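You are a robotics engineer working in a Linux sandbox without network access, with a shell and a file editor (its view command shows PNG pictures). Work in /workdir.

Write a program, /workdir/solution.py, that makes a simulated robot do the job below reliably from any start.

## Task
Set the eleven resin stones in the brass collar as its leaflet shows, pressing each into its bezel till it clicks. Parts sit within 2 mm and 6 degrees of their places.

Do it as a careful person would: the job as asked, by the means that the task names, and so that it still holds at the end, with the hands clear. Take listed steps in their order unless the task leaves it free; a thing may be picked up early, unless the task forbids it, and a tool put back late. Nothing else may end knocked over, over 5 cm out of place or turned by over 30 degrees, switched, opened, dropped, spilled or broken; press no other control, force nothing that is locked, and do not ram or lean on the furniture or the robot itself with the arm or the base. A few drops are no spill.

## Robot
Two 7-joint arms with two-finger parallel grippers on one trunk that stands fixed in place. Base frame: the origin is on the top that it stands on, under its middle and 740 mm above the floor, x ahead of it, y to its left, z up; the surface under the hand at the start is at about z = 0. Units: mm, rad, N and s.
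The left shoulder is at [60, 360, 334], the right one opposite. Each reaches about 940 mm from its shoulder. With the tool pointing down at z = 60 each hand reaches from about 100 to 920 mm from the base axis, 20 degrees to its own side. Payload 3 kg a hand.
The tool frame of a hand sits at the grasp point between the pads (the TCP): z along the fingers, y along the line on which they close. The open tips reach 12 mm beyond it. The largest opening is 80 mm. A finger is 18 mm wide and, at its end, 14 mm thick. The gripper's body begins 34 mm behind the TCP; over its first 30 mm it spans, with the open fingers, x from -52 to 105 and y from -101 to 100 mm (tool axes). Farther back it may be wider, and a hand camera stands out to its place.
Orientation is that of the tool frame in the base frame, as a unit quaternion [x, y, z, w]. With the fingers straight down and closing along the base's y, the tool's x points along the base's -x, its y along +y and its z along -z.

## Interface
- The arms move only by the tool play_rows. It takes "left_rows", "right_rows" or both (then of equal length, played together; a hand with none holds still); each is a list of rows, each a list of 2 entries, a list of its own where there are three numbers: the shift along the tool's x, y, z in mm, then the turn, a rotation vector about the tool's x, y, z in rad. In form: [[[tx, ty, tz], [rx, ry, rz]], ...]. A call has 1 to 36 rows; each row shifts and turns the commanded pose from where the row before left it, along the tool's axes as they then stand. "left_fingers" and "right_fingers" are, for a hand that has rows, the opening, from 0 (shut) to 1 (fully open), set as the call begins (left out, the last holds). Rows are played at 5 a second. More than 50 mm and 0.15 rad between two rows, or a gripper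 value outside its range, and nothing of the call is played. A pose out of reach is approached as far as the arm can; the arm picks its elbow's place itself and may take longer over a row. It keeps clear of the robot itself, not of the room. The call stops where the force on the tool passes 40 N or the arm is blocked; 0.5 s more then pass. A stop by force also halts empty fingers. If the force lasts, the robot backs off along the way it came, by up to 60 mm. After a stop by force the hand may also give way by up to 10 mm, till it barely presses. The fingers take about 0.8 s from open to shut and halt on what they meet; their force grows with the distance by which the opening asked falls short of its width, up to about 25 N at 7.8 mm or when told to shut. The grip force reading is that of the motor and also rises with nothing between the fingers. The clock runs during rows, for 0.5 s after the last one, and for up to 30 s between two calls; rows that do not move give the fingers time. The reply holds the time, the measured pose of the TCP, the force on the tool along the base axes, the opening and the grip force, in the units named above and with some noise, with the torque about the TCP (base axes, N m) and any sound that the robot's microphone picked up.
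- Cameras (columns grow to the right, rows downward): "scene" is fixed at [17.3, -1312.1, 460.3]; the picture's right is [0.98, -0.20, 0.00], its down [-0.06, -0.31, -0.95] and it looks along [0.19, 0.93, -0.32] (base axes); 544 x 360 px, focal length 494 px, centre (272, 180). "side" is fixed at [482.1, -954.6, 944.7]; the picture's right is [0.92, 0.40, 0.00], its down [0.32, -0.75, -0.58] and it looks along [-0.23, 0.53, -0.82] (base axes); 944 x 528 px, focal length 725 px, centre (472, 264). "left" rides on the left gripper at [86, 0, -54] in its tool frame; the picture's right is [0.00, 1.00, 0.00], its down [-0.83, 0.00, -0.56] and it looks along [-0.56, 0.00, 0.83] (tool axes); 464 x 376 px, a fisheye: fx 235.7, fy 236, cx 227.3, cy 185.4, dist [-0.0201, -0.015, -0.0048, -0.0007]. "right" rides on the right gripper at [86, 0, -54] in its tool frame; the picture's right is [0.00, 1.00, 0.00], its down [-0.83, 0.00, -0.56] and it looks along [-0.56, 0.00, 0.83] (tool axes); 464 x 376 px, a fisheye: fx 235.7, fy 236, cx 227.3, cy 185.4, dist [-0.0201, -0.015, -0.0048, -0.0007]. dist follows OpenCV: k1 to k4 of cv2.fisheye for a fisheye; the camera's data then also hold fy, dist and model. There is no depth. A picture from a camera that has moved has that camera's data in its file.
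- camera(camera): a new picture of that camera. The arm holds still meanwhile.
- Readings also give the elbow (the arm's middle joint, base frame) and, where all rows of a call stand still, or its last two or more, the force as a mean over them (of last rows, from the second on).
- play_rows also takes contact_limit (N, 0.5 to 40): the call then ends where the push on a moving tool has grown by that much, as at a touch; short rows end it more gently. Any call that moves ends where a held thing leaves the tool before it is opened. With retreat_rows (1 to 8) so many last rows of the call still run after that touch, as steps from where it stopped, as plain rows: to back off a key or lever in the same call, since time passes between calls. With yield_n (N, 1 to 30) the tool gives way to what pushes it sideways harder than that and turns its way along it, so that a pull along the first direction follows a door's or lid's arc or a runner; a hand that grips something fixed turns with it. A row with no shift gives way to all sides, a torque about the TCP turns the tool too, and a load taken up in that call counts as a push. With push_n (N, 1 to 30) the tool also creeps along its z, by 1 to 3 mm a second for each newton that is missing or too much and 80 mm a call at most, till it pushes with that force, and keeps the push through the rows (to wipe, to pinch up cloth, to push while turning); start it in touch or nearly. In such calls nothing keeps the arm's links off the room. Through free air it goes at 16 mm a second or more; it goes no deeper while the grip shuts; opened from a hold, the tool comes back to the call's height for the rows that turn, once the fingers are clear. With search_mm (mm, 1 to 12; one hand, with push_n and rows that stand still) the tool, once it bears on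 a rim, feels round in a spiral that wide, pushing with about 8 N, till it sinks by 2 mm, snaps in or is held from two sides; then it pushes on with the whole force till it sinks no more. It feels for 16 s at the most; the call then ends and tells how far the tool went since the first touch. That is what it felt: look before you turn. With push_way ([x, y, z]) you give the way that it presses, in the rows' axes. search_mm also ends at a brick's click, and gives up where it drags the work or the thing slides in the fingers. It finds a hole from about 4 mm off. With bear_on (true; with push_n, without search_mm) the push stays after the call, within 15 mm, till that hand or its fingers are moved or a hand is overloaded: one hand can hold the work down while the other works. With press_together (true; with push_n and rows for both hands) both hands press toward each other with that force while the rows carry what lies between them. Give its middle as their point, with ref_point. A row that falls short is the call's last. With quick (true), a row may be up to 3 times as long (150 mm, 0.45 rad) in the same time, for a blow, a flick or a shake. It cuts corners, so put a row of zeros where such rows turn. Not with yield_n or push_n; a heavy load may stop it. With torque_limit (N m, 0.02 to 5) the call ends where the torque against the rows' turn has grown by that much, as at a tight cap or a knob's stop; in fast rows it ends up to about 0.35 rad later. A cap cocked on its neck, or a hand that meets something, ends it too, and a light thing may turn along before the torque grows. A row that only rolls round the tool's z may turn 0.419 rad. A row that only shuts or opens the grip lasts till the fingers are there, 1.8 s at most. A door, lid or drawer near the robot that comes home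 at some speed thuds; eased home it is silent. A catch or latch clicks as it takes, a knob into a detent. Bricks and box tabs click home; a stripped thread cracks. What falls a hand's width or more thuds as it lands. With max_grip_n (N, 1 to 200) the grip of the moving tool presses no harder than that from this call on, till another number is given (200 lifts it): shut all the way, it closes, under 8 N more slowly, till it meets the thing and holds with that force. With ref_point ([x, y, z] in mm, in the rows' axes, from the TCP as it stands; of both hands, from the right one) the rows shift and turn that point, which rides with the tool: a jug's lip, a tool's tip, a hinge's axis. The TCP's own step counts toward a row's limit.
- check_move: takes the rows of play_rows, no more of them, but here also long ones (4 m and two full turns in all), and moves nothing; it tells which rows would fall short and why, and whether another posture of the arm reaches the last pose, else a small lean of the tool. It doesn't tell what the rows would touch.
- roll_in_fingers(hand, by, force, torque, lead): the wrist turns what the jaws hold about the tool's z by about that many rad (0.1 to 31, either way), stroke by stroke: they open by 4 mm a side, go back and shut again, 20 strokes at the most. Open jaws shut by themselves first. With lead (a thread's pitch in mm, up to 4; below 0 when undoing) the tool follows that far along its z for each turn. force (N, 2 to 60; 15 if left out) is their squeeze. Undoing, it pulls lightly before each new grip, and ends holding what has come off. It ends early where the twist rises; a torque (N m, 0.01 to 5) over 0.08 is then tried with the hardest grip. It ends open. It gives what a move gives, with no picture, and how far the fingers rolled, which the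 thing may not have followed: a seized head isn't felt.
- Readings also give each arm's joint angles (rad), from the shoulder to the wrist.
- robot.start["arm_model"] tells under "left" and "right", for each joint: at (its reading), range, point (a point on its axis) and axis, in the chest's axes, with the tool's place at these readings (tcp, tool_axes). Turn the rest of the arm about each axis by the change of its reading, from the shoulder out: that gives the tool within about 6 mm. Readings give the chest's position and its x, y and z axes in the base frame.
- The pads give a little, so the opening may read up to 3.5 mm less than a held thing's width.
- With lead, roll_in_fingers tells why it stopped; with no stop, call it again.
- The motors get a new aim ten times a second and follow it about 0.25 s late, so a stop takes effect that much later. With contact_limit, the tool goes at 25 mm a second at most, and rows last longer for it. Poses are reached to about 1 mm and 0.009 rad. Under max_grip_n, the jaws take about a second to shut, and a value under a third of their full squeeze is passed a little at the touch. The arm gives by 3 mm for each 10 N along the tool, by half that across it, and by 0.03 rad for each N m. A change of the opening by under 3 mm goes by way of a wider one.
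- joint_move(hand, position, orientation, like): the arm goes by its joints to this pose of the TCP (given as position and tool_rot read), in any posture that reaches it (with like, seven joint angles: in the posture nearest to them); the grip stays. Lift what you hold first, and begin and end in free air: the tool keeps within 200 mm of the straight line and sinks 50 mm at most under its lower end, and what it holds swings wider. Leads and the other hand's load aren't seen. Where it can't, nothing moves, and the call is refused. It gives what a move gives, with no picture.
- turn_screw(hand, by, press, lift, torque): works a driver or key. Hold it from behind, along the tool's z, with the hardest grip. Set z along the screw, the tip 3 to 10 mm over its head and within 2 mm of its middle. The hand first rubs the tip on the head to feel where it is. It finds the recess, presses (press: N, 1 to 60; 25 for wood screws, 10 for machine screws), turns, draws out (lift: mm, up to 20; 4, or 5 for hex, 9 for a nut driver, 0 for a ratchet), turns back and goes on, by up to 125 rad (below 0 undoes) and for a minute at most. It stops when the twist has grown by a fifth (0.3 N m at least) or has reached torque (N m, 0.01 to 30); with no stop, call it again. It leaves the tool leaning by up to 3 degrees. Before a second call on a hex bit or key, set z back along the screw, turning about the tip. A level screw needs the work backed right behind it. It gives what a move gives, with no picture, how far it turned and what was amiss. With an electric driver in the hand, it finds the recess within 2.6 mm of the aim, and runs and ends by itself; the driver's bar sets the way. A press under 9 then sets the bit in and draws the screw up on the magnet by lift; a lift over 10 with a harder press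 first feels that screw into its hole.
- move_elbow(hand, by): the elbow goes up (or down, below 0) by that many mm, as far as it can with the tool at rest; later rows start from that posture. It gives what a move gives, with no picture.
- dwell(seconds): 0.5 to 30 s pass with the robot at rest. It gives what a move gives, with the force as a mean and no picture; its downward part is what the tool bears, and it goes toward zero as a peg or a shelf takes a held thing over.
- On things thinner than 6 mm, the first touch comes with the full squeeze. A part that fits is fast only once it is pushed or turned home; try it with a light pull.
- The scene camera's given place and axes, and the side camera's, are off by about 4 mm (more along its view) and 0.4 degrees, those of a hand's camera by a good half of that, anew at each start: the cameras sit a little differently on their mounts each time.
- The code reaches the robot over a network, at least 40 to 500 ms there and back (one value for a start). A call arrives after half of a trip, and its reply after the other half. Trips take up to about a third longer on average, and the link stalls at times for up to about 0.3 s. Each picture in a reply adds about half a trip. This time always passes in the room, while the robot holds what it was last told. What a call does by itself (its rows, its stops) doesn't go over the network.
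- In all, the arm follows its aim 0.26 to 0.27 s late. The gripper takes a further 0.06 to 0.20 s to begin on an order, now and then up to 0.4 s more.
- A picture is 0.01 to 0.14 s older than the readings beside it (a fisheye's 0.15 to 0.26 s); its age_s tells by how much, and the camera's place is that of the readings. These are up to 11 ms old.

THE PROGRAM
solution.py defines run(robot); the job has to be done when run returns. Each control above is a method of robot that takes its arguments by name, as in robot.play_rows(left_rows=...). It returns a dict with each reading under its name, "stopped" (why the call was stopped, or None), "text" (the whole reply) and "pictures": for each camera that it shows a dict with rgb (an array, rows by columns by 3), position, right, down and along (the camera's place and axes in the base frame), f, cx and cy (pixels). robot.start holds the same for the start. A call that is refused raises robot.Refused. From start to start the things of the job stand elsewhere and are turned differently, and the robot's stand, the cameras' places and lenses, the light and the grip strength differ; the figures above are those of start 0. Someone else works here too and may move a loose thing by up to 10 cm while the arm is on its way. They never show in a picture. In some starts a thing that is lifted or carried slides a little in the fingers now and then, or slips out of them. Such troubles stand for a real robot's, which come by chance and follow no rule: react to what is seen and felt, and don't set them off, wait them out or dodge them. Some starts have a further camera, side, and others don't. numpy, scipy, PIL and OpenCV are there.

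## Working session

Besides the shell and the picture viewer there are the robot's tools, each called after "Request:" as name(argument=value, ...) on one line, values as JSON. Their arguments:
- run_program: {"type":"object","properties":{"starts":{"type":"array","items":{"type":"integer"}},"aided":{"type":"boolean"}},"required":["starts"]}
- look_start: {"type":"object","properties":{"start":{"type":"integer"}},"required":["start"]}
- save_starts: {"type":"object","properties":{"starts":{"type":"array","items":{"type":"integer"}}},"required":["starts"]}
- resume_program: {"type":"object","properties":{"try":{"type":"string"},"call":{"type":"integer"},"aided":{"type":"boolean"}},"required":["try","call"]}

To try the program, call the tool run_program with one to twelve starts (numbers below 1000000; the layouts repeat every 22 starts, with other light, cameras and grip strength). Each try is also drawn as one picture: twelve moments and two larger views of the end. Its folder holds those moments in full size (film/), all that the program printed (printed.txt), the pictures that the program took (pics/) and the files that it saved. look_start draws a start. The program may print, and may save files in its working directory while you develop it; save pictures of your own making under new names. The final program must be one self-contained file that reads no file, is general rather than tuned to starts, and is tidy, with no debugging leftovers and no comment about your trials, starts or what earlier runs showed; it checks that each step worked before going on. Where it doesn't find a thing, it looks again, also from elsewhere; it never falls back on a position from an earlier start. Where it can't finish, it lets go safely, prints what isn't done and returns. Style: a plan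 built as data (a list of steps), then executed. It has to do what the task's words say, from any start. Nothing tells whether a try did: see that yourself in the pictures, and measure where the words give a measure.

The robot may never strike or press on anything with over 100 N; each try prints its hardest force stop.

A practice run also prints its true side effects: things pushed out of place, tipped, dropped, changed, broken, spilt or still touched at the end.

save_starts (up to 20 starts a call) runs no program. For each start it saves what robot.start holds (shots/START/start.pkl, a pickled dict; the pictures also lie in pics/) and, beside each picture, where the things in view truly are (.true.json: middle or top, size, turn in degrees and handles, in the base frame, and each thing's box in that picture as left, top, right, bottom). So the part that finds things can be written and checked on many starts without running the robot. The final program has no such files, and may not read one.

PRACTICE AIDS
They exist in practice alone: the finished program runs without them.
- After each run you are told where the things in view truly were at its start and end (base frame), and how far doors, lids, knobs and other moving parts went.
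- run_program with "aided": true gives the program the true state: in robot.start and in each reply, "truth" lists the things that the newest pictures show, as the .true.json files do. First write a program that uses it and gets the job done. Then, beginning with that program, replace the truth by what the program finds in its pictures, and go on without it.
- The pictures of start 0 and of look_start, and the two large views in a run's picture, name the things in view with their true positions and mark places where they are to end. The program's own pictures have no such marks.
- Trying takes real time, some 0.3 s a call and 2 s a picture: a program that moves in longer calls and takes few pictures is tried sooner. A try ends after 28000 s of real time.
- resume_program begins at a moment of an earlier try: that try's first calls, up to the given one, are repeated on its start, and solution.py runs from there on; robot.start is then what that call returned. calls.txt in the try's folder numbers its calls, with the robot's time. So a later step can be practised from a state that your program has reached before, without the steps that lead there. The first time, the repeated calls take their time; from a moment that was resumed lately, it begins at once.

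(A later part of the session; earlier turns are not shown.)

```bash
cd /workdir && cat src/e_job.py; cat src/z_dev.py; cat exp2.py; cat build.sh mkexp.sh ed.py
```

```text
# The job ------------------------------------------------------------------------------------

HIGH_VIEWS = [np.array([385.0, y, 300.0, 0.0, 25.0, 0.0]) for y in (-300, -450, -130, 20)]
UPRIGHT_ARM = [0.2, -0.3, 0.0, 2.4, 0.0, 1.4, 0.2]     # joint angles with the elbow on top
OBLIQUE_PITCH = 15.0    # below this pitch the camera sees a stone under the fingers too obliquely
ABOVE_BEZEL = 7.0       # of a stone's foot over its seat, for the last look
IN_BEZEL = 2.9          # a foot nearer to the seat than this has passed the rim
MOST_ASKEW = 4.0        # a stone that is turned by more than this in its bezel is set again


@dataclass(frozen=True)
class Load:
    """A stone in the fingers."""
    cut: Cut
    grip: Grip
    foot: np.ndarray    # in the tool's frame
    turn: float         # the tool's yaw against the stone's

    def at(self, pose):
        return Stone(self.cut, pose[:3] + axes_of(pose) @ self.foot, pose[3] - self.turn)

    def pose_for(self, foot, yaw):
        return placing(self.foot, foot, (yaw + self.turn, self.grip.pitch, 0))

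    def tipped(self):
        """The load as it will lie once the hand has turned it over."""
        cut, grip = self.cut.lying(self.cut.lie - 90), Grip(90.0, TIPPED, lean=0.0, height=3.0)
        pose = grip.pose(Stone(cut, np.zeros(3), 0.0))
        return Load(cut, grip, -pose[:3] @ axes_of(pose), grip.turn)


class Job:
    def __init__(self, robot):
        self.arm = Arm(robot)
        self.board = None   # the collar as first measured; it has some play between the pins
        self.collar = None
        self.loose = []     # stones that lie about
        self.done = []      # bezels that hold their stone
        self.load = None
        self.lean = 0.0     # of the way by which the hand last went down

    # Knowing where things are

    def terrain(self, without=None, filled=None):
        stones = [stone for stone in self.loose if stone is not without]
        bezels = self.done if filled is None else filled
        return Terrain(self.board, stones + [self.collar.seated(bezel) for bezel in bezels])

    def observe(self):
        """Take a picture, bring the list of loose stones up to date, and return those seen."""
        shot = self.arm.shot()
        seated = [self.collar.seated(bezel) for bezel in self.done]
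        seen = [stone for stone in find_stones(shot, self.board, seated)
                if all(length(stone.foot - other.foot) > 10 for other in seated)]
        if self.load:
            held = self.load.at(self.arm.pose)
            seen = [s for s in seen if not shot.covers(held, shot.project(s.crown().mean(axis=0)), slack=15)]
        missed = [fit_stone(shot, s, (4, 3, 2)) for s in self.loose if shot.faces(s) and not s.among(seen, 16)]
        seen += [stone for stone in missed if stone.match > 0.6]
        sure = [stone for stone in seen if shot.faces(stone)]
        kept = [stone for stone in self.loose if not shot.faces(stone) and not stone.among(sure, 16)]
        self.loose = sure + kept + [s for s in seen if not shot.faces(s) and not s.among(kept, 16)]
        dbg("saw", [f"{s.cut.name[:2]}{s.cut.lie or ''}{s.foot[:2]}{s.yaw:.0f}/{s.match:.2f}" for s in sure], "of", len(self.loose))  #DBG
        return seen

    def look_again(self, stone):
        near = [other for other in self.observe() if other.among([stone], 130)]
        if not near:
            raise Setback(f"the {stone.cut.name} stone is not where it was")
        found = min(near, key=lambda other: length(other.foot - stone.foot))
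        period = found.cut.period
        found.yaw = stone.yaw + (wrap(found.yaw - stone.yaw, period) if period else 0)
        self.loose = [found] + [other for other in self.loose if not other.among([found], 15)]
        dbg_stone("look", found)  #DBG
        return found

    def look_closely(self, stone):
        if not any(self.travel(pose) for pose in itertools.islice(viewpoints(stone.foot, self.terrain()), 6)):
            raise Setback(f"there is no close view of the {stone.cut.name} stone")
        return self.look_again(stone)

    def look_down_on(self, stone):
        """A picture from straight above the stone, where its outline tells its turn best."""
        views = overhead_views(stone.foot, twist_of(self.arm.pose), self.arm.gap, self.terrain())
        any(self.travel(pose) for pose in itertools.islice(views, 4))
        return self.arm.shot()

    def follow_collar(self, shot):
        collar, _, agreeing = fit_collar([shot], self.collar, (4, 2, 2))
        dbg("collar", collar.origin, collar.yaw, agreeing)  #DBG
        if agreeing > 40:
            self.collar = collar

    def view(self, x, y, height, yaw=0.0):
        """Bring the camera over a point of the collar's frame."""
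        lens = self.board.to_base([x, y, height])
        return self.travel(placing(LENS, lens, (self.board.yaw + yaw, 25, 0)))

    def wanted(self, cut):
        return sum(bezel.cut is cut and bezel not in self.done for bezel in BEZELS)

    def candidates(self, cut):
        """The loose stones of that cut, no more than are wanted, the surest first."""
        stones = sorted((stone for stone in self.loose if stone.cut.name == cut.name), key=lambda stone: -stone.match)
        return stones[:self.wanted(cut)]

    def nearest(self, cut, point):
        if not self.candidates(cut):
            raise Setback(f"no {cut.name} stone is in sight")
        return min(self.candidates(cut), key=lambda stone: length(stone.foot - point))

    # Getting about

    def travel(self, end, opening=None, then=()):
        """Go to a pose above the work, if there is a way there and on to further poses."""
        self.arm.raise_elbow()
        if opening and opening > self.arm.gap + 15:
            self.arm.set_fingers(opening)       # the check of a move counts the fingers as they stand
        corners = (self.load.at(end).corners() - end[:3]) @ axes_of(end) if self.load else None
        routes = self.terrain().routes(self.arm.pose, end, max(self.arm.gap, opening or 0), corners)
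        for route in itertools.islice(routes, 3):
            if self.arm.reaches(*route, *then):
                self.arm.go(*route, opening=opening)
                return True
        return False

    def approach(self, stone, options):
        """Hover over a stone by one of the options, till a last picture agrees with the plan.

        Returns the option, or None if none will do, and the stone as last seen.
        """
        for _ in range(4):
            for way in itertools.islice(options(stone), 15):
                if self.travel(way.descent(stone, self.board)[0], way.opening(stone), way.work(stone)):
                    break
            else:
                return None, stone
            self.lean, planned = way.lean, stone
            if way.pose(stone)[4] > OBLIQUE_PITCH:
                stone = self.look_again(stone)
            unchanged = stone.cut == planned.cut and length(stone.foot - planned.foot) < 4
            if unchanged and way.fits(stone, self.terrain(stone), way.least_margin):
                dbg("WAY", way)  #DBG
                return way, stone
        raise Setback(f"no two pictures of the {stone.cut.name} stone agree")

    def rise(self):
        """Lift the fingertips to the height at which the hand travels."""
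        pose = self.arm.pose
        lowest = carried(np.vstack(fingers(self.arm.gap)), pose[None])[..., 2].min()
        height = self.board.origin[2] + CARRY_HEIGHT - lowest
        if height > 3:
            self.arm.go(moved(pose, height * slant(pose, self.lean)), step=12)

    # Handling a stone

    def hover(self, stone, grip):
        if not self.travel(grip.descent(stone, self.board)[0], None if self.load else grip.opening(stone)):
            raise Setback(f"there is no way to the place of the {stone.cut.name} stone")
        self.lean = grip.lean

    def grasp(self, stone, grip):
        arm, pose = self.arm, grip.pose(stone)
        arm.go(grip.raised(stone, 14))
        arm.settle(grip.raised(stone, 14), 1.0)
        if arm.feel(moved(pose, 0.5 * UP), limit=5, step=2.0) and arm.pose[2] > pose[2] + 2:
            raise Setback(f"the fingers met something beside the {stone.cut.name} stone")
        arm.settle(pose, 1.0)
        arm.set_fingers(0)
        if not -5 < arm.gap - stone.cut.width(grip.turn) < 2.5:
            raise Setback(f"the fingers shut to {arm.gap:.0f} mm on the {stone.cut.name} stone")
        foot = (stone.foot - arm.pose[:3]) @ axes_of(arm.pose) * [1, 0, 1]
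        turn = grip.turn + (0 if stone.cut.sides else wrap(arm.pose[3] - pose[3]))
        self.load = Load(stone.cut, grip, foot, turn)

    def comes_free(self):
        """Lift the gripped stone a little; if the collar comes with it, put it back and let go."""
        low = self.arm.pose
        self.arm.go(moved(low, 5 * UP), step=2)
        if self.arm.weight() < 0.5:
            return True
        self.arm.feel(low)
        self.let_go(1.5)
        return False

    def pick(self, stone, grip):
        self.grasp(stone, grip)
        self.loose.remove(stone)
        if on_plate(*self.board.to_own(stone.foot)[:2]) and not self.comes_free():
            raise Setback(f"the {stone.cut.name} stone is fast in the collar")
        self.rise()
        self.check_load()

    def check_load(self):
        if self.arm.gap < 8:
            raise Setback(f"the {self.load.cut.name} stone slipped out of the fingers")

    def let_go(self, play):
        self.arm.set_fingers(max(self.arm.gap, self.load.cut.width(self.load.turn)) + 2 * play)
        self.load = None
        self.rise()

    def put_down(self, suits=lambda place: True):
        """Lay the stone in the fingers on a free place of the mat, and return that place."""
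        arm, load = self.arm, self.load
        places = resting_places(load.at(arm.pose), load.grip, self.terrain())
        for place in itertools.islice(filter(suits, places), 12):
            if self.travel(load.grip.descent(place, self.board)[0], then=load.grip.work(place)):
                self.observe()
                if load.grip.fits(place, self.terrain(), 2):
                    break
        else:
            raise Setback(f"there is no place for the {load.cut.name} stone")
        self.check_load()
        self.lean = load.grip.lean
        arm.go(load.grip.raised(place, 10), step=15)
        arm.feel(load.pose_for(place.foot - 1.5 * UP, place.yaw), limit=3, step=1.0)
        self.let_go(load.grip.play)
        return place

    def drag(self, stone, drag):
        """Slide a stone over the mat, and return the place where it should end."""
        arm, pose = self.arm, drag.pose(stone)
        arm.go(drag.raised(stone, 9), moved(pose, 3.5 * UP), step=12)
        arm.settle(moved(pose, 3.5 * UP))
        if not arm.feel(moved(pose, -6 * UP), limit=2, step=0.5):
            raise Setback(f"the fingertip missed the {stone.cut.name} stone")
        arm.slide(drag.shift, force=6.0)
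        self.rise()
        return replace(stone, foot=stone.foot + drag.shift)

    def grips_for(self, stone, bezel, margins=(4, 2)):
        """The grips that lead into that bezel, once the earlier ones are filled."""
        terrain = self.terrain(stone, filled=BEZELS[:BEZELS.index(bezel)])
        return direct_grips(stone, self.collar.seated(bezel), terrain, margins)

    def improve(self, stone, bezel):
        """Turn a stone over if it is not upright; else carry it to a better place or, at worst, drag it."""
        def suits(place):
            if place.cut.lie != UPRIGHT:
                return any(tipping_grips(place, self.terrain(), (4,)))
            return any(self.grips_for(place, bezel, (4,)))

        for options in (tipping_grips, rough_grips, drags):
            way, stone = self.approach(stone, lambda stone: options(stone, self.terrain(stone)))
            if way and options is drags:
                return self.look_closely(self.drag(stone, way))
            if way:
                self.pick(stone, way)
                self.load = self.load.tipped() if options is tipping_grips else self.load
                return self.look_closely(self.put_down(suits))
        raise Setback(f"the {stone.cut.name} stone lies out of the hand's reach")

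    def make_handy(self, stone, bezel):
        if not any(self.grips_for(stone, bezel, (4,))):
            stone = self.look_closely(stone)
        for _ in range(6):
            if any(self.grips_for(stone, bezel)):
                return stone
            stone = self.improve(stone, bezel)
        raise Setback(f"the {stone.cut.name} stone does not come within reach")

    def take(self, bezel):
        """Pick up a stone for that bezel."""
        stone = self.nearest(bezel.cut, self.collar.seated(bezel).foot)
        for _ in range(3):
            grip, stone = self.approach(self.make_handy(stone, bezel), lambda stone: self.grips_for(stone, bezel))
            if grip:
                break
            stone = self.improve(stone, bezel)
        else:
            raise Setback(f"there is no grip on the {bezel} stone")
        if stone.cut.oval:
            stone.yaw = fit_stone(self.look_down_on(stone), stone, (4, 3, 2, 2)).yaw
            dbg_stone("above", stone)  #DBG
            self.hover(stone, grip)
        self.pick(stone, grip)

    def bring(self, bezel):
        """Carry the stone over its bezel."""
        target, load = self.collar.seated(bezel), self.load
        setting = setting_grip(target, self.terrain(), load.grip.pitch)
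        if not setting:
            raise Setback(f"there is no room at the {bezel} bezel")
        turn = load.turn - load.grip.turn + setting.turn
        self.load = replace(load, grip=replace(load.grip, turn=setting.turn), turn=turn)
        self.hover(target, setting)

    def over(self, bezel, height, turn=0.0):
        """The pose that holds the stone that far above its seat."""
        target = self.collar.seated(bezel)
        return self.load.pose_for(target.foot + height * UP, target.yaw + turn)

    def line_up(self, bezel):
        """Hold the stone just over its bezel, and measure both in the same picture."""
        arm, load = self.arm, self.load
        arm.go(self.over(bezel, ABOVE_BEZEL + 1), step=10)
        self.check_load()
        shot = arm.shot()
        self.follow_collar(shot)
        expected = load.at(arm.pose)
        seen = fit_stone(shot, expected, (6, 4, 2, 2), slide=heading(arm.pose[3]))
        dbg("held", (seen.foot - expected.foot) @ spin(arm.pose[3]), seen.match)  #DBG
        dbg_stone("expected", expected); dbg_stone("seen", seen)  #DBG
        if seen.match > 0.25:
            slid = seen.foot - expected.foot
            trust = 1.0 if length(slid) > 3 else 0.5
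            self.load = replace(load, foot=load.foot + trust * slid @ axes_of(arm.pose))

    def insert(self, bezel):
        """Lower the stone into its bezel and push it home."""
        arm = self.arm
        arm.sounds.clear()
        arm.settle(self.over(bezel, 5), 0.55)
        arm.feel(self.over(bezel, -3), limit=4, step=0.6)
        dbg("touch", (arm.pose - self.over(bezel, 0))[:3], arm.sounds)  #DBG
        for radius in (2.5, 4):
            if "snap" not in arm.sounds:
                arm.push(14, search_mm=radius)
                dbg("searched", (arm.pose - self.over(bezel, 0))[:3], arm.sounds)  #DBG
        self.check_load()
        if arm.pose[2] > self.over(bezel, IN_BEZEL + 2 * ("snap" in arm.sounds))[2]:
            raise Setback(f"the {bezel} stone does not go into its bezel")
        arm.push(6)
        self.done.append(bezel)

    def sits_true(self, bezel):
        """Whether the stone in that bezel, seen from above, is in its place and not askew."""
        shot = self.look_down_on(self.collar.seated(bezel))
        self.follow_collar(shot)
        target = self.collar.seated(bezel)
        seen = fit_stone(shot, target, (4, 3, 2, 2))
        dbg_stone("seated", seen); dbg("off", seen.foot - target.foot, seen.yaw - target.yaw)  #DBG
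        if "snap" not in self.arm.sounds and (seen.match < 0.5 or length(seen.foot - target.foot) > 2.5):
            self.done.remove(bezel)
            raise Setback(f"the {bezel} stone does not lie in its bezel")
        return not bezel.cut.period or seen.match < 0.7 or abs(seen.yaw - target.yaw) < MOST_ASKEW

    def take_out(self, bezel):
        """Lift the stone out of that bezel; False, with empty fingers, if it stays fast."""
        target = self.collar.seated(bezel)
        grip = setting_grip(target, self.terrain(filled=self.done[:-1]), 25)
        if not grip:
            return False
        grip = replace(grip, height=grip.height + 1)
        self.hover(target, grip)
        self.grasp(target, grip)
        if not self.comes_free():
            return False
        self.done.remove(bezel)
        return True

    def tap(self, spot, force):
        """Come down on a spot with the shut fingertips; returns the height at which they stopped."""
        arm = self.arm
        hover, above, below = (placing([-PAD, 0, TIP], np.r_[spot[:2], z], (self.board.yaw, 25, 0))
                               for z in (self.board.origin[2] + CARRY_HEIGHT, spot[2] + 6, spot[2] - 7))
        if not self.travel(hover, opening=0):
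            raise Setback("the collar is out of reach")
        self.lean = 0.0
        arm.go(above, step=10)
        arm.settle(above)
        arm.feel(below, limit=force, step=0.6)
        height = arm.pose[2] - above[2] + 6
        self.rise()
        return height

    # The steps of the plan

    def make_room(self):
        x, y, _ = self.arm.reading["left_position"]
        self.arm.park_left(np.array([x, y + 30, 400.0]), np.array([570.0, 260.0, 420.0]))
        self.arm.go_by_joints(HIGH_VIEWS[0], UPRIGHT_ARM)

    def find_collar(self):
        for pose in HIGH_VIEWS:
            self.arm.go(pose, opening=FULL_OPENING)
            shot = self.arm.shot()
            rough = spot_collar(shot)
            if rough:
                collar, _, agreeing = fit_collar([shot], rough, (4, 3, 2))
                if agreeing > 40:
                    self.board = self.collar = collar
                    return
        raise Setback("the collar is not in sight")

    def feel_board(self):
        """Touch the board inside the collar to learn its height."""
        offset = self.tap(self.board.to_base(NECK), force=2.5)
        dbg("board", offset)  #DBG
        if abs(offset) > 4.5:
            raise Setback("the board is not at the height expected")
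        self.board = self.collar = replace(self.board, origin=self.board.origin + offset * UP)

    def calibrate(self):
        """Measure the collar and the camera's mount together, from several sides."""
        self.arm.set_fingers(FULL_OPENING)
        views = ((9, -45, 175, 60), (-11, 0, 175, 0), (9, 45, 175, -60), (10, 170, 290, 0), (10, -170, 290, 0))
        shots = [self.arm.shot() for view in views if self.view(*view)]
        if len(shots) < 3:
            raise Setback("there are too few views of the collar")
        collar, mount, agreeing = fit_collar(shots, self.collar, (7, 5, 3, 2), self.arm.mount)
        dbg("calibrated", collar.origin, collar.yaw, agreeing); dbg("mount", *mount)  #DBG
        if agreeing < 60:
            raise Setback("the pictures of the collar do not agree")
        self.board, self.collar, self.arm.mount = collar, collar, mount

    def survey(self):
        """Look over the bench until all the stones that are still to be set are known."""
        def missing():
            return [cut.name for cut in CUTS if len(self.candidates(cut)) < self.wanted(cut)]

        views = [(10, -170, 290), (0, 0, 290), (10, 170, 290)]
        further = [(x, y, 230) for x in (70, -50) for y in (260, 130, 0, -130, -260)]
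        for view in views + further:
            if (view in views or missing()) and self.view(*view):
                self.observe()
        if missing():
            raise Setback("stones not in sight: " + ", ".join(missing()))

    def lay_out(self, cut):
        bezel = [bezel for bezel in BEZELS if bezel.cut is cut][-1]
        for known in self.candidates(cut):
            self.make_handy(self.nearest(cut, known.foot), bezel)

    def set_stone(self, bezel):
        if bezel not in self.done:
            self.take(bezel)
            self.bring(bezel)
            self.line_up(bezel)
            self.insert(bezel)
            self.let_go(1.5)
        true = self.sits_true(bezel)
        if true and self.arm.sounds[-1:] != ["snap"]:
            self.press(bezel)
        if not (true and "snap" in self.arm.sounds) and any(self.take_out(bezel) for _ in range(3)):
            raise Setback(f"the {bezel} stone " + ("did not click" if true else "went in askew"))
        dbg("SET", bezel)  #DBG

    def press(self, bezel):
        height = self.tap(self.collar.seated(bezel).foot + bezel.cut.thickness * UP, force=15)
        dbg("pressed", bezel, height, self.arm.sounds)  #DBG
        if abs(height) > 4:
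            raise Setback(f"the {bezel} stone is not at the height of its seat")

    def inspect(self):
        """Check in a picture that every bezel holds its stone."""
        if not self.view(10, 0, 190):
            raise Setback("there is no view of the collar")
        shot = self.arm.shot()
        self.follow_collar(shot)
        for bezel in BEZELS:
            target = self.collar.seated(bezel)
            seen = fit_stone(shot, target)
            dbg("inspect", bezel, seen.foot - target.foot, seen.yaw - target.yaw, seen.match)  #DBG
            if seen.match < 0.3 or length(seen.foot - target.foot) > 3:
                raise Setback(f"the {bezel} stone does not show in its bezel")

    def withdraw(self):
        if self.board and not self.travel(HIGH_VIEWS[0]):
            self.arm.go(moved(self.arm.pose, 60 * UP))

    # After a setback

    def empty_hand(self):
        if self.load and self.arm.gap < 8:
            self.load = None
        if not self.load:
            self.arm.set_fingers(self.arm.gap + 4)
        self.rise()
        if self.load:
            self.put_down()

    def lay_down(self):
        """Lower the stone in the fingers onto whatever is below, and let go."""
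        if self.load:
            self.arm.feel(moved(self.arm.pose, -self.arm.pose[2] * UP), limit=3, step=2.0)
            self.lean = 0.0
            self.let_go(2.0)


@dataclass(frozen=True)
class Step:
    name: str
    action: object
    arguments: tuple = ()
    attempts: int = 4
    needed: bool = True


PLAN = [
    Step("make room for the right arm", Job.make_room),
    Step("find the collar", Job.find_collar),
    Step("feel the board", Job.feel_board, needed=False),
    Step("measure the collar", Job.calibrate),
    Step("find the stones", Job.survey, attempts=2, needed=False),
    *[Step(f"lay out the {cut.name} stones", Job.lay_out, (cut,), needed=False) for cut in CUTS],
    *[Step(f"set the {bezel} stone", Job.set_stone, (bezel,), attempts=7) for bezel in BEZELS],
    *[Step(f"make sure of the {bezel} stone", Job.press, (bezel,), attempts=2, needed=False) for bezel in BEZELS],
    Step("check the collar", Job.inspect, attempts=2),
]


def succeeds(job, name, action, *arguments):
    try:
        action(job, *arguments)
    except (Setback, job.arm.robot.Refused) as setback:
        print(f"{name}: {setback}")
        dbg("SETBACK", setback)  #DBG
        return False
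    return True


def recover(job):
    """Get the fingers empty and the hand clear, and see where the stones are now."""
    if not any(succeeds(job, "empty the hand", Job.empty_hand) for _ in range(3)):
        succeeds(job, "lay the stone down", Job.lay_down)
    succeeds(job, "look round", Job.survey)


def carry_out(job, step):
    """Try a step till it works, and put things in order after each failure."""
    for _ in range(step.attempts):
        dbg("=====", step.name, _)  #DBG
        if succeeds(job, step.name, step.action, *step.arguments):
            return True
        if job.board:
            recover(job)
    return False


def run(robot):
    job, remaining = Job(robot), list(PLAN)
    while remaining and (carry_out(job, remaining[0]) or not remaining[0].needed):
        remaining.pop(0)
    succeeds(job, "withdraw", Job.withdraw)
    if remaining:
        print("Not done: " + "; ".join(step.name for step in remaining))
    else:
        print("All eleven stones are set.")


# ---- development harness
import pickle as _pickle, re as _re, time as _time, traceback as _tb
_LOG = []; _PICS = []; _TRUTH = {}
np.set_printoptions(suppress=True, linewidth=200, precision=1)
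def dbg(*a):
    _LOG.append(" ".join(f"{x:.2f}" if isinstance(x, float) else str(x) for x in a))
def dbg_stone(tag, s):
    T = [t for t in _TRUTH.get("now") or [] if t["name"].endswith("stone") and s.cut.name in t["name"]]
    if T:
        t = min(T, key=lambda t: length(np.array(t["centre"]) - s.foot))
        dy = wrap(s.yaw - t["yaw"] - (90 if s.cut.name in ("teal", "purple", "green") else 0), s.cut.period) if s.cut.period else 0.0
        dbg(tag, s.cut.name, s.foot, "minus truth", s.foot - t["centre"] + [0, 0, 6], float(dy), s.match, *(["lie", s.cut.lie, "tilt", t["tilt"]] if s.cut.lie or t["tilt"] > 4 else []))
    else: dbg(tag, s.cut.name, s.foot, float(s.yaw), s.match)
class _Proxy:
    def __init__(s, robot):
        s.r = robot; s.start = robot.start; s.Refused = robot.Refused; s.n = 0; s.last = dict(robot.start)
    def __getattr__(s, name):
        def call(**kw):
            s.n += 1
            try: r = getattr(s.r, name)(**kw)
            except s.r.Refused as e:
                _LOG.append(f"  #{s.n} {name} REFUSED {e}"); raise
            k = {a.replace("right_", ""): (len(v) if a.endswith("rows") else round(v, 2) if isinstance(v, float) else v) for a, v in kw.items() if a not in ("push_way", "position", "orientation", "like", "hand")}
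            t = " ".join(f"{a}={v}" for a, v in k.items())
            if name == "camera":
                p = dict(r["pictures"][kw["camera"]]); p.update(tcp=s.last["right_position"], quat=s.last["right_tool_rot"], gap=s.last["right_finger_gap"], truth=r.get("truth"), call=s.n)
                _PICS.append(p); _LOG.append(f"  #{s.n} picture {len(_PICS) - 1}"); _TRUTH["now"] = r.get("truth")
            elif name == "check_move":
                if "fall short" in r["text"]: _LOG.append(f"  #{s.n} check {r['text'][:200]}")
            else:
                s.last.update(r)
                extra = [l[:130] for l in r["text"].split("\n") if not _re.match(r"(left_|right_|chest|clock|right joints|left joints|stops so far|hardest press)", l)]
                _LOG.append(f"  #{s.n} {t} t{r['clock']:.0f} {pose_of(r['right_position'], r['right_tool_rot'])} F{np.array(r.get('right_mean force', r['right_wrist_force']))} g{r['right_finger_gap']} q3 {r['right_joint angles'][2]:.1f} {' | '.join(extra)}")
            return r
        return call
_run = run
def run(robot):
    t0 = _time.time()
    try: _run(_Proxy(robot))
    except Exception:
        _LOG.append(_tb.format_exc()); print(_tb.format_exc()[-600:])
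    finally:
        _LOG.append(f"real time {_time.time() - t0:.0f}")
        open("log.txt", "w").write("\n".join(_LOG) + "\n"); _pickle.dump(_PICS, open("pics.pkl", "wb"))


_main = run
def run(robot):
    rng = np.random.default_rng(int(1000 * robot.start["left_position"][0]) + int(10 * robot.start["left_position"][2]))
    bring, dropped = Job.bring, set()
    def dropping(self, bezel):
        if bezel not in dropped and rng.random() < 0.6:
            dropped.add(bezel)
            go = self.arm.go
            def cut_short(*poses, step=35.0, opening=None):
                self.arm.go = go
                rows = rows_along(chain([self.arm.pose, *poses], step))
                k = int(round(len(rows) * min(1.0, rng.uniform(0.3, 1.2))))
                self.arm.play(rows[:max(k, 1)])
                self.arm.play(rows[k:k + 4] + [REST] * 2, self.arm.gap + 8)
                self.arm.set_fingers(0)
                dbg("DROPPED", bezel, self.arm.pose)
                raise Setback("dropped")
            self.arm.go = cut_short
        bring(self, bezel)
    Job.bring = dropping
    _main(robot)
#!/bin/bash
cd /workdir
if [ "$1" = final ]; then cat src/[a-e]_*.py | grep -v '#DBG' > solution.py; else cat src/[a-e]_*.py src/z_dev.py > solution.py; fi
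python -c "import solution" && wc -l solution.py
#!/bin/bash
cd /workdir; cat src/[a-e]_*.py exp2.py src/z_dev.py > solution.py; python -c "import solution"
def sub(f,a,b):
    f='/workdir/src/'+f; s=open(f).read(); assert s.count(a)==1,(f,s.count(a),a); open(f,'w').write(s.replace(a,b))
def between(f,a,b,new):
    f='/workdir/src/'+f; s=open(f).read(); i=s.index(a); j=s.index(b,i) if b else len(s); open(f,'w').write(s[:i]+new+s[j:])
```

```bash
cd /workdir && ls; ls tries 2>/dev/null | tail -20; cat sm.py; cat tp.py | head -60
```

```text
ba.py
ba2.py
ba3.pkl
ba3.py
bench.py
build.sh
col.py
crops.py
dv.py
ed.py
exp.py
exp2.py
geo.py
hb.py
he.py
hl.py
lib0.py
mkexp.sh
montage.py
ov.py
ov2.py
pb.py
pics
rake.py
rake2.py
rake3.py
rm.py
rm2.py
rm3.py
runs
shots
sm.py
solution.py
src
st.py
st2.py
start0
tp.py
tv.py
ud.py
ud2.py
ud3.py
ud4.py
v
vw.py
xcore.py
import sys,glob,re
for d in sorted(sum((glob.glob('runs/'+a+'_*') for a in sys.argv[1:]),[])):
    try: L=open(d+'/log.txt').read().split('\n')
    except OSError: print(d,'no log'); continue
    c=lambda p:sum(l.startswith(p) for l in L)
    print(d[5:],'set',c('SET '),'search',c('searched'),'twist',c('twisted'),'press',c('pressed'),'drag',c('WAY Drag'),'grips',c('WAY Grip'),'refused',sum(' check ' in l for l in L),'maxq3',max(abs(float(x)) for x in re.findall(r'q3 (\S+)','\n'.join(L))),L[-2])
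    step=''
    for i,l in enumerate(L):
        if l.startswith('====='): step=l[6:]
        if l.startswith('SETBACK') or l.startswith('Traceback'): print('    line',i+1,step,'::',l[8:200])
import pickle,glob,time,sys,collections
from lib0 import truth
exec(open('src/a_parts.py').read()+open('src/c_plan.py').read())
np.set_printoptions(suppress=True,linewidth=200)
def layout(i):
    S={}
    for t in truth(i):
        if t['name'].endswith('stone'):
            cut=[c for c in CUTS if c.name in t['name']][0]
            S[tuple(t['centre'])]=Stone(cut,np.r_[t['centre'][:2],0],t['yaw']+(90 if cut.name in('teal','purple','green') else 0))
    return Collar(np.array([301,-190 if i in(3,4,18,19,20) else -390,0.]),0),list(S.values())
def sg(g,s): p=g.pose(s); return f"a{twist_of(p):.0f}p{p[4]:.0f}"+(f"r{p[5]:.0f}" if abs(p[5])>.1 else '')
if __name__=='__main__':
  for i in ([int(a) for a in sys.argv[1:]] or range(22)):
    c,S=layout(i); out=[]; t0=time.time(); hub=np.array([330,c.origin[1],100,0,25,0.])
    for s in sorted(S,key=lambda s:CUTS.index(s.cut)):
        k=[n for n,b in enumerate(BEZELS) if b.cut is s.cut][-1]; tgt=c.seated(BEZELS[k]); txt=''; others=[q for q in S if q is not s]
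        TF=Terrain(c,others+[c.seated(q) for q in BEZELS[:k]]); T=Terrain(c,others); name=f"{s.cut.name[:2]}({s.foot[0]:.0f},{s.foot[1]:.0f})"
        for hop in range(5):
            g=next(direct_grips(s,tgt,TF),None)
            if g:
                if not next(TF.routes(g.descent(s,c)[0],hub,30,g.load(s)),None): txt+=' NOROUTE-direct'
                break
            if next(viewpoints(s.foot,T),None) is None: txt+=' NOVIEW'
            g=next(rough_grips(s,T),None)
            if g:
                n=next((p for p in resting_places(s,g,T) if any(direct_grips(p,tgt,TF,(4,)))),None); txt+=' grip '+sg(g,s)
                if n is None: txt+=' NOSPOT'; break
                if not next(T.routes(g.descent(s,c)[0],g.descent(n,c)[0],30,g.load(s)),None): txt+=' NOROUTE'
            else:
                g=next(drags(s,T),None)
                if g is None: txt+=' NONE'; break
                n=replace(s,foot=s.foot+g.shift); txt+=f" drag {sg(g,s)} lw{leeway(g.pose(s)[None],80)[0]:.0f} {g.shift[:2].round().astype(int)}"
                if not next(T.routes(hub,g.descent(s,c)[0],80,None),None): txt+=' NOROUTE'
            s=n; S=others+[s]
        else: txt+=' UNSOLVED'
        if txt: out.append(name+txt)
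    print(i,'%.0fs'%(time.time()-t0),' | '.join(out),flush=True)
```

```bash
cd /workdir && python sm.py 030 && tail -60 runs/030_start52/log.txt | cut -c1-260
```

```text
030_start49 set 11 search 5 twist 0 press 12 drag 1 grips 23 refused 1 maxq3 0.5 real time 756
    line 128 lay out the blue stones 0 :: no two pictures of the blue stone agree
    line 288 set the right orange stone 0 :: dropped
    line 431 set the right purple stone 0 :: dropped
    line 606 set the left blue stone 0 :: dropped
    line 707 set the right blue stone 0 :: dropped
    line 813 set the left green stone 0 :: dropped
030_start50 set 11 search 5 twist 0 press 12 drag 1 grips 30 refused 1 maxq3 1.2 real time 881
    line 157 set the middle teal stone 0 :: dropped
    line 307 set the right orange stone 0 :: dropped
    line 413 set the left purple stone 0 :: dropped
    line 517 set the right purple stone 0 :: dropped
    line 592 set the left red stone 0 :: dropped
    line 701 set the right red stone 0 :: dropped
    line 779 set the left blue stone 0 :: dropped
    line 832 set the left blue stone 1 :: there is no place for the blue stone
030_start51 set 11 search 7 twist 0 press 11 drag 2 grips 23 refused 1 maxq3 0.7 real time 736
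    line 242 set the right orange stone 0 :: dropped
    line 295 set the left purple stone 0 :: stopped in row 30 (right hand): the arm was blocked (arm near the robot's body); the commanded pose is now the measured one
    line 331 set the left purple stone 1 :: dropped
    line 444 set the left red stone 0 :: dropped
    line 542 set the right red stone 0 :: dropped
    line 617 set the left blue stone 0 :: dropped
    line 784 set the right green stone 0 :: dropped
    line 842 set the right green stone 1 :: the green stone slipped out of the fingers
030_start52 set 1 search 0 twist 0 press 0 drag 3 grips 4 refused 0 maxq3 0.5 real time 558
    line 239 set the left orange stone 0 :: dropped
    line 259 set the left orange stone 1 :: the orange stone lies out of the hand's reach
    line 279 set the left orange stone 2 :: the orange stone lies out of the hand's reach
    line 299 set the left orange stone 3 :: the orange stone lies out of the hand's reach
    line 319 set the left orange stone 4 :: the orange stone lies out of the hand's reach
    line 339 set the left orange stone 5 :: the orange stone lies out of the hand's reach
    line 359 set the left orange stone 6 :: the orange stone lies out of the hand's reach
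  #266 rows=1 t554 [ 362.7 -352.2   89.7    2.2   24.8   -0.2] F[-0.5  0.3 -0.1] g16.2 q3 0.0 
  #267 picture 45
saw ['or180[ 339.  -345.8]34/1.00', 're[ 321.1 -236.7]70/0.77', 'pu[ 354.4 -234.1]157/0.73'] of 10
look orange [ 339.  -345.8   20.2] minus truth [ 1.  -1.8 -3.8] -0.79 1.00 lie 180 tilt 173
SETBACK the orange stone lies out of the hand's reach
  #268 rows=4 fingers=0.25 t586 [ 362.7 -352.2   89.7    2.2   24.8   -0.2] F[-0.1 -0.   0.2] g19.9 q3 0.0 
  #270 rows=10 t590 [ 367.5 -560.3  204.2   -0.    25.     0.1] F[ 0.1 -0.9  0.3] g19.9 q3 -0.2 
  #271 rows=1 t591 [ 367.4 -560.3  204.1   -0.1   25.     0.1] F[-0.1 -0.2  0.3] g19.9 q3 -0.2 
  #272 picture 46
saw ['or[ 310.1 -580.8]71/1.00', 'pu[ 278.1 -540. ]78/1.00', 're[ 213.7 -463.9]5/1.00', 'bl[ 186.1 -576.3]-1/1.00'] of 10
  #274 rows=8 t595 [ 355.9 -389.6  205.6    0.4   25.4    0.3] F[-0.1  0.9  0. ] g19.9 q3 -0.0 
  #275 rows=1 t597 [ 355.9 -389.6  205.5    0.4   25.4    0.3] F[-0.1 -0.1  0.1] g19.9 q3 -0.0 
  #276 picture 47
saw ['or[ 338.2 -345.8]34/1.00', 'or[ 310.1 -580. ]72/1.00', 'pu[ 354.8 -232.7]157/1.00', 'pu[ 278.  -540.1]81/1.00', 're[ 321. -237.]-0/1.00', 're[ 213.7 -464. ]-2/1.00', 'gr[ 181.  -195.7]33/1.00', 'gr[ 394.  -181.9]42/0.92', 'bl[ 186.3 -575.8]5/0.85'] of 10
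  #278 rows=8 t601 [ 367.6 -224.3  204.5   -0.2   24.8   -0.2] F[0.4 0.5 0.1] g19.9 q3 0.2 
  #279 rows=1 t602 [ 367.7 -224.5  204.5   -0.2   24.8   -0.2] F[ 0.2 -0.2  0.4] g19.9 q3 0.2 
  #280 picture 48
saw ['pu[ 355.1 -232.7]157/1.00', 're[ 321.3 -237. ]1/1.00', 'bl[ 342.3 -150.4]2/1.00', 'gr[ 393.9 -182.2]48/1.00', 'or[ 338.9 -350. ]36/0.98', 'gr[ 181.  -195.1]36/0.94'] of 10
===== set the left orange stone 5
  #282 rows=8 t606 [ 360.4 -349.1   90.1    1.9   25.2   -0.3] F[ 0.3 -0.7 -0.3] g19.9 q3 0.0 
  #283 rows=1 t608 [ 360.4 -349.    90.1    1.9   25.2   -0.3] F[-0.1  0.1  0.2] g19.9 q3 0.0 
  #284 picture 49
saw ['or180[ 339.2 -345.6]35/1.00', 're[ 321.2 -236.4]1/0.77', 'pu[ 354.7 -233.9]154/0.73'] of 10
look orange [ 339.2 -345.6   20.2] minus truth [ 1.2 -1.6 -3.8] -0.37 1.00 lie 180 tilt 173
SETBACK the orange stone lies out of the hand's reach
  #285 rows=4 fingers=0.3 t640 [ 360.4 -349.    90.1    1.9   25.2   -0.3] F[-0.1 -0.2 -0.2] g23.8 q3 0.0 
  #287 rows=10 t644 [ 367.3 -559.5  205.1    0.5   24.8    0.2] F[-0.1 -1.   0.4] g23.8 q3 -0.2 
  #288 rows=1 t645 [ 367.4 -559.4  205.     0.5   24.8    0.2] F[-0.1 -0.3 -0.1] g23.8 q3 -0.2 
  #289 picture 50
saw ['or[ 310.5 -580.9]72/1.00', 'pu[ 278.3 -539.9]79/1.00', 're[ 213.9 -463.6]6/1.00', 'bl[ 186.4 -576.2]3/1.00'] of 10
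  #291 rows=8 t649 [ 357.2 -391.8  205.9   -0.3   25.    -0.1] F[0.  0.8 0.1] g23.8 q3 -0.0 
  #292 rows=1 t650 [ 357.2 -391.9  205.9   -0.3   25.1   -0.1] F[0.1 0.4 0.1] g23.8 q3 -0.0 
  #293 picture 51
saw ['or[ 339.2 -344.8]34/1.00', 'pu[ 355.  -232.8]156/1.00', 'pu[ 278.3 -540.4]80/1.00', 're[ 321.  -237.1]-6/1.00', 're[ 213.9 -464.2]2/1.00', 'gr[ 394.1 -182.2]49/1.00', 'or[ 310.4 -580.3]71/0.98', 'gr[ 181.3 -196. ]30/0.94', 'bl[ 186.7 -576. ]-2/0.88'] of 
  #295 rows=8 t655 [ 367.1 -218.2  205.8    0.1   25.     0.1] F[0.3 0.7 0.1] g23.8 q3 0.2 
  #296 rows=1 t656 [ 367.1 -218.1  205.8    0.1   25.     0.1] F[ 0.1 -0.3 -0.1] g23.8 q3 0.2 
  #297 picture 52
saw ['pu[ 355.  -232.7]157/1.00', 're[ 320.9 -237. ]-2/1.00', 'bl[ 342.  -150.4]1/1.00', 'gr[ 393.7 -182.2]48/1.00', 'or[ 338.8 -350.1]35/0.98', 'gr[ 180.8 -195.1]38/0.98'] of 10
===== set the left orange stone 6
  #299 rows=9 t661 [ 362.5 -351.4   91.6    2.2   25.    -0.3] F[ 0.3 -0.4 -0.5] g23.8 q3 0.0 
  #300 rows=1 t662 [ 362.5 -351.2   91.7    2.2   25.    -0.3] F[ 0.1 -0.2  0. ] g23.8 q3 0.0 
  #301 picture 53
saw ['or180[ 339.2 -345.8]35/1.00', 're[ 213.6 -464.5]-2/1.00', 're[ 321.1 -237. ]-27/0.77', 'pu[ 355.1 -234.2]152/0.71'] of 10
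look orange [ 339.2 -345.8   20.2] minus truth [ 1.2 -1.8 -3.8] -0.36 1.00 lie 180 tilt 173
SETBACK the orange stone lies out of the hand's reach
  #302 rows=4 fingers=0.35 t680 [ 362.5 -351.2   91.7    2.2   25.    -0.3] F[-0.4  0.3  0.1] g27.9 q3 0.0 
  #304 rows=10 t683 [ 367.6 -563.9  203.1   -0.    25.2    0.2] F[ 0.  -0.7  0.3] g27.9 q3 -0.2 
  #305 rows=1 t684 [ 367.7 -563.8  203.    -0.    25.2    0.2] F[-0.2 -0.1  0.1] g27.9 q3 -0.2 
  #306 picture 54
saw ['or[ 310.3 -581. ]71/1.00', 'pu[ 278.3 -540.1]79/1.00', 're[ 213.9 -464. ]3/1.00', 'bl[ 186.6 -576.4]1/1.00'] of 10
  #308 rows=8 t688 [ 354.3 -389.7  208.2    0.    25.1   -0.1] F[-0.1  0.6  0.2] g27.9 q3 -0.0 
  #309 rows=1 t690 [ 354.3 -389.7  208.1   -0.    25.1    0. ] F[-0.2 -0.   0.1] g27.9 q3 -0.0 
  #310 picture 55
saw ['or[ 339.3 -345. ]36/1.00', 'or[ 310.2 -580.3]71/1.00', 'pu[ 355. -233.]154/1.00', 'pu[ 278.2 -540.5]79/1.00', 're[ 321.3 -237.1]0/1.00', 're[ 213.9 -464.2]1/1.00', 'gr[ 394.3 -182.2]47/1.00', 'gr[ 181.3 -195.9]30/0.98', 'bl[ 186.5 -576. ]4/0.94'] of 10
  #312 rows=8 t694 [ 367.3 -220.7  202.9    0.1   24.7    0.1] F[0.2 0.5 0. ] g27.9 q3 0.2 
  #313 rows=1 t695 [ 367.3 -220.9  202.9    0.1   24.7    0.1] F[ 0.1 -0.2  0. ] g27.9 q3 0.2 
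  #314 picture 56
saw ['pu[ 355.1 -232.9]154/1.00', 're[ 321.1 -237.3]2/1.00', 'bl[ 342.1 -150.5]-3/1.00', 'gr[ 393.8 -182.4]49/1.00', 'gr[ 181.  -195.4]38/0.98', 'or[ 338.7 -350.3]35/0.96'] of 10
  #316 rows=7 t699 [ 382.7 -299.9  301.8    0.    25.1   -0.2] F[-0.5 -0.6  0.8] g27.9 q3 0.1 
real time 558
```

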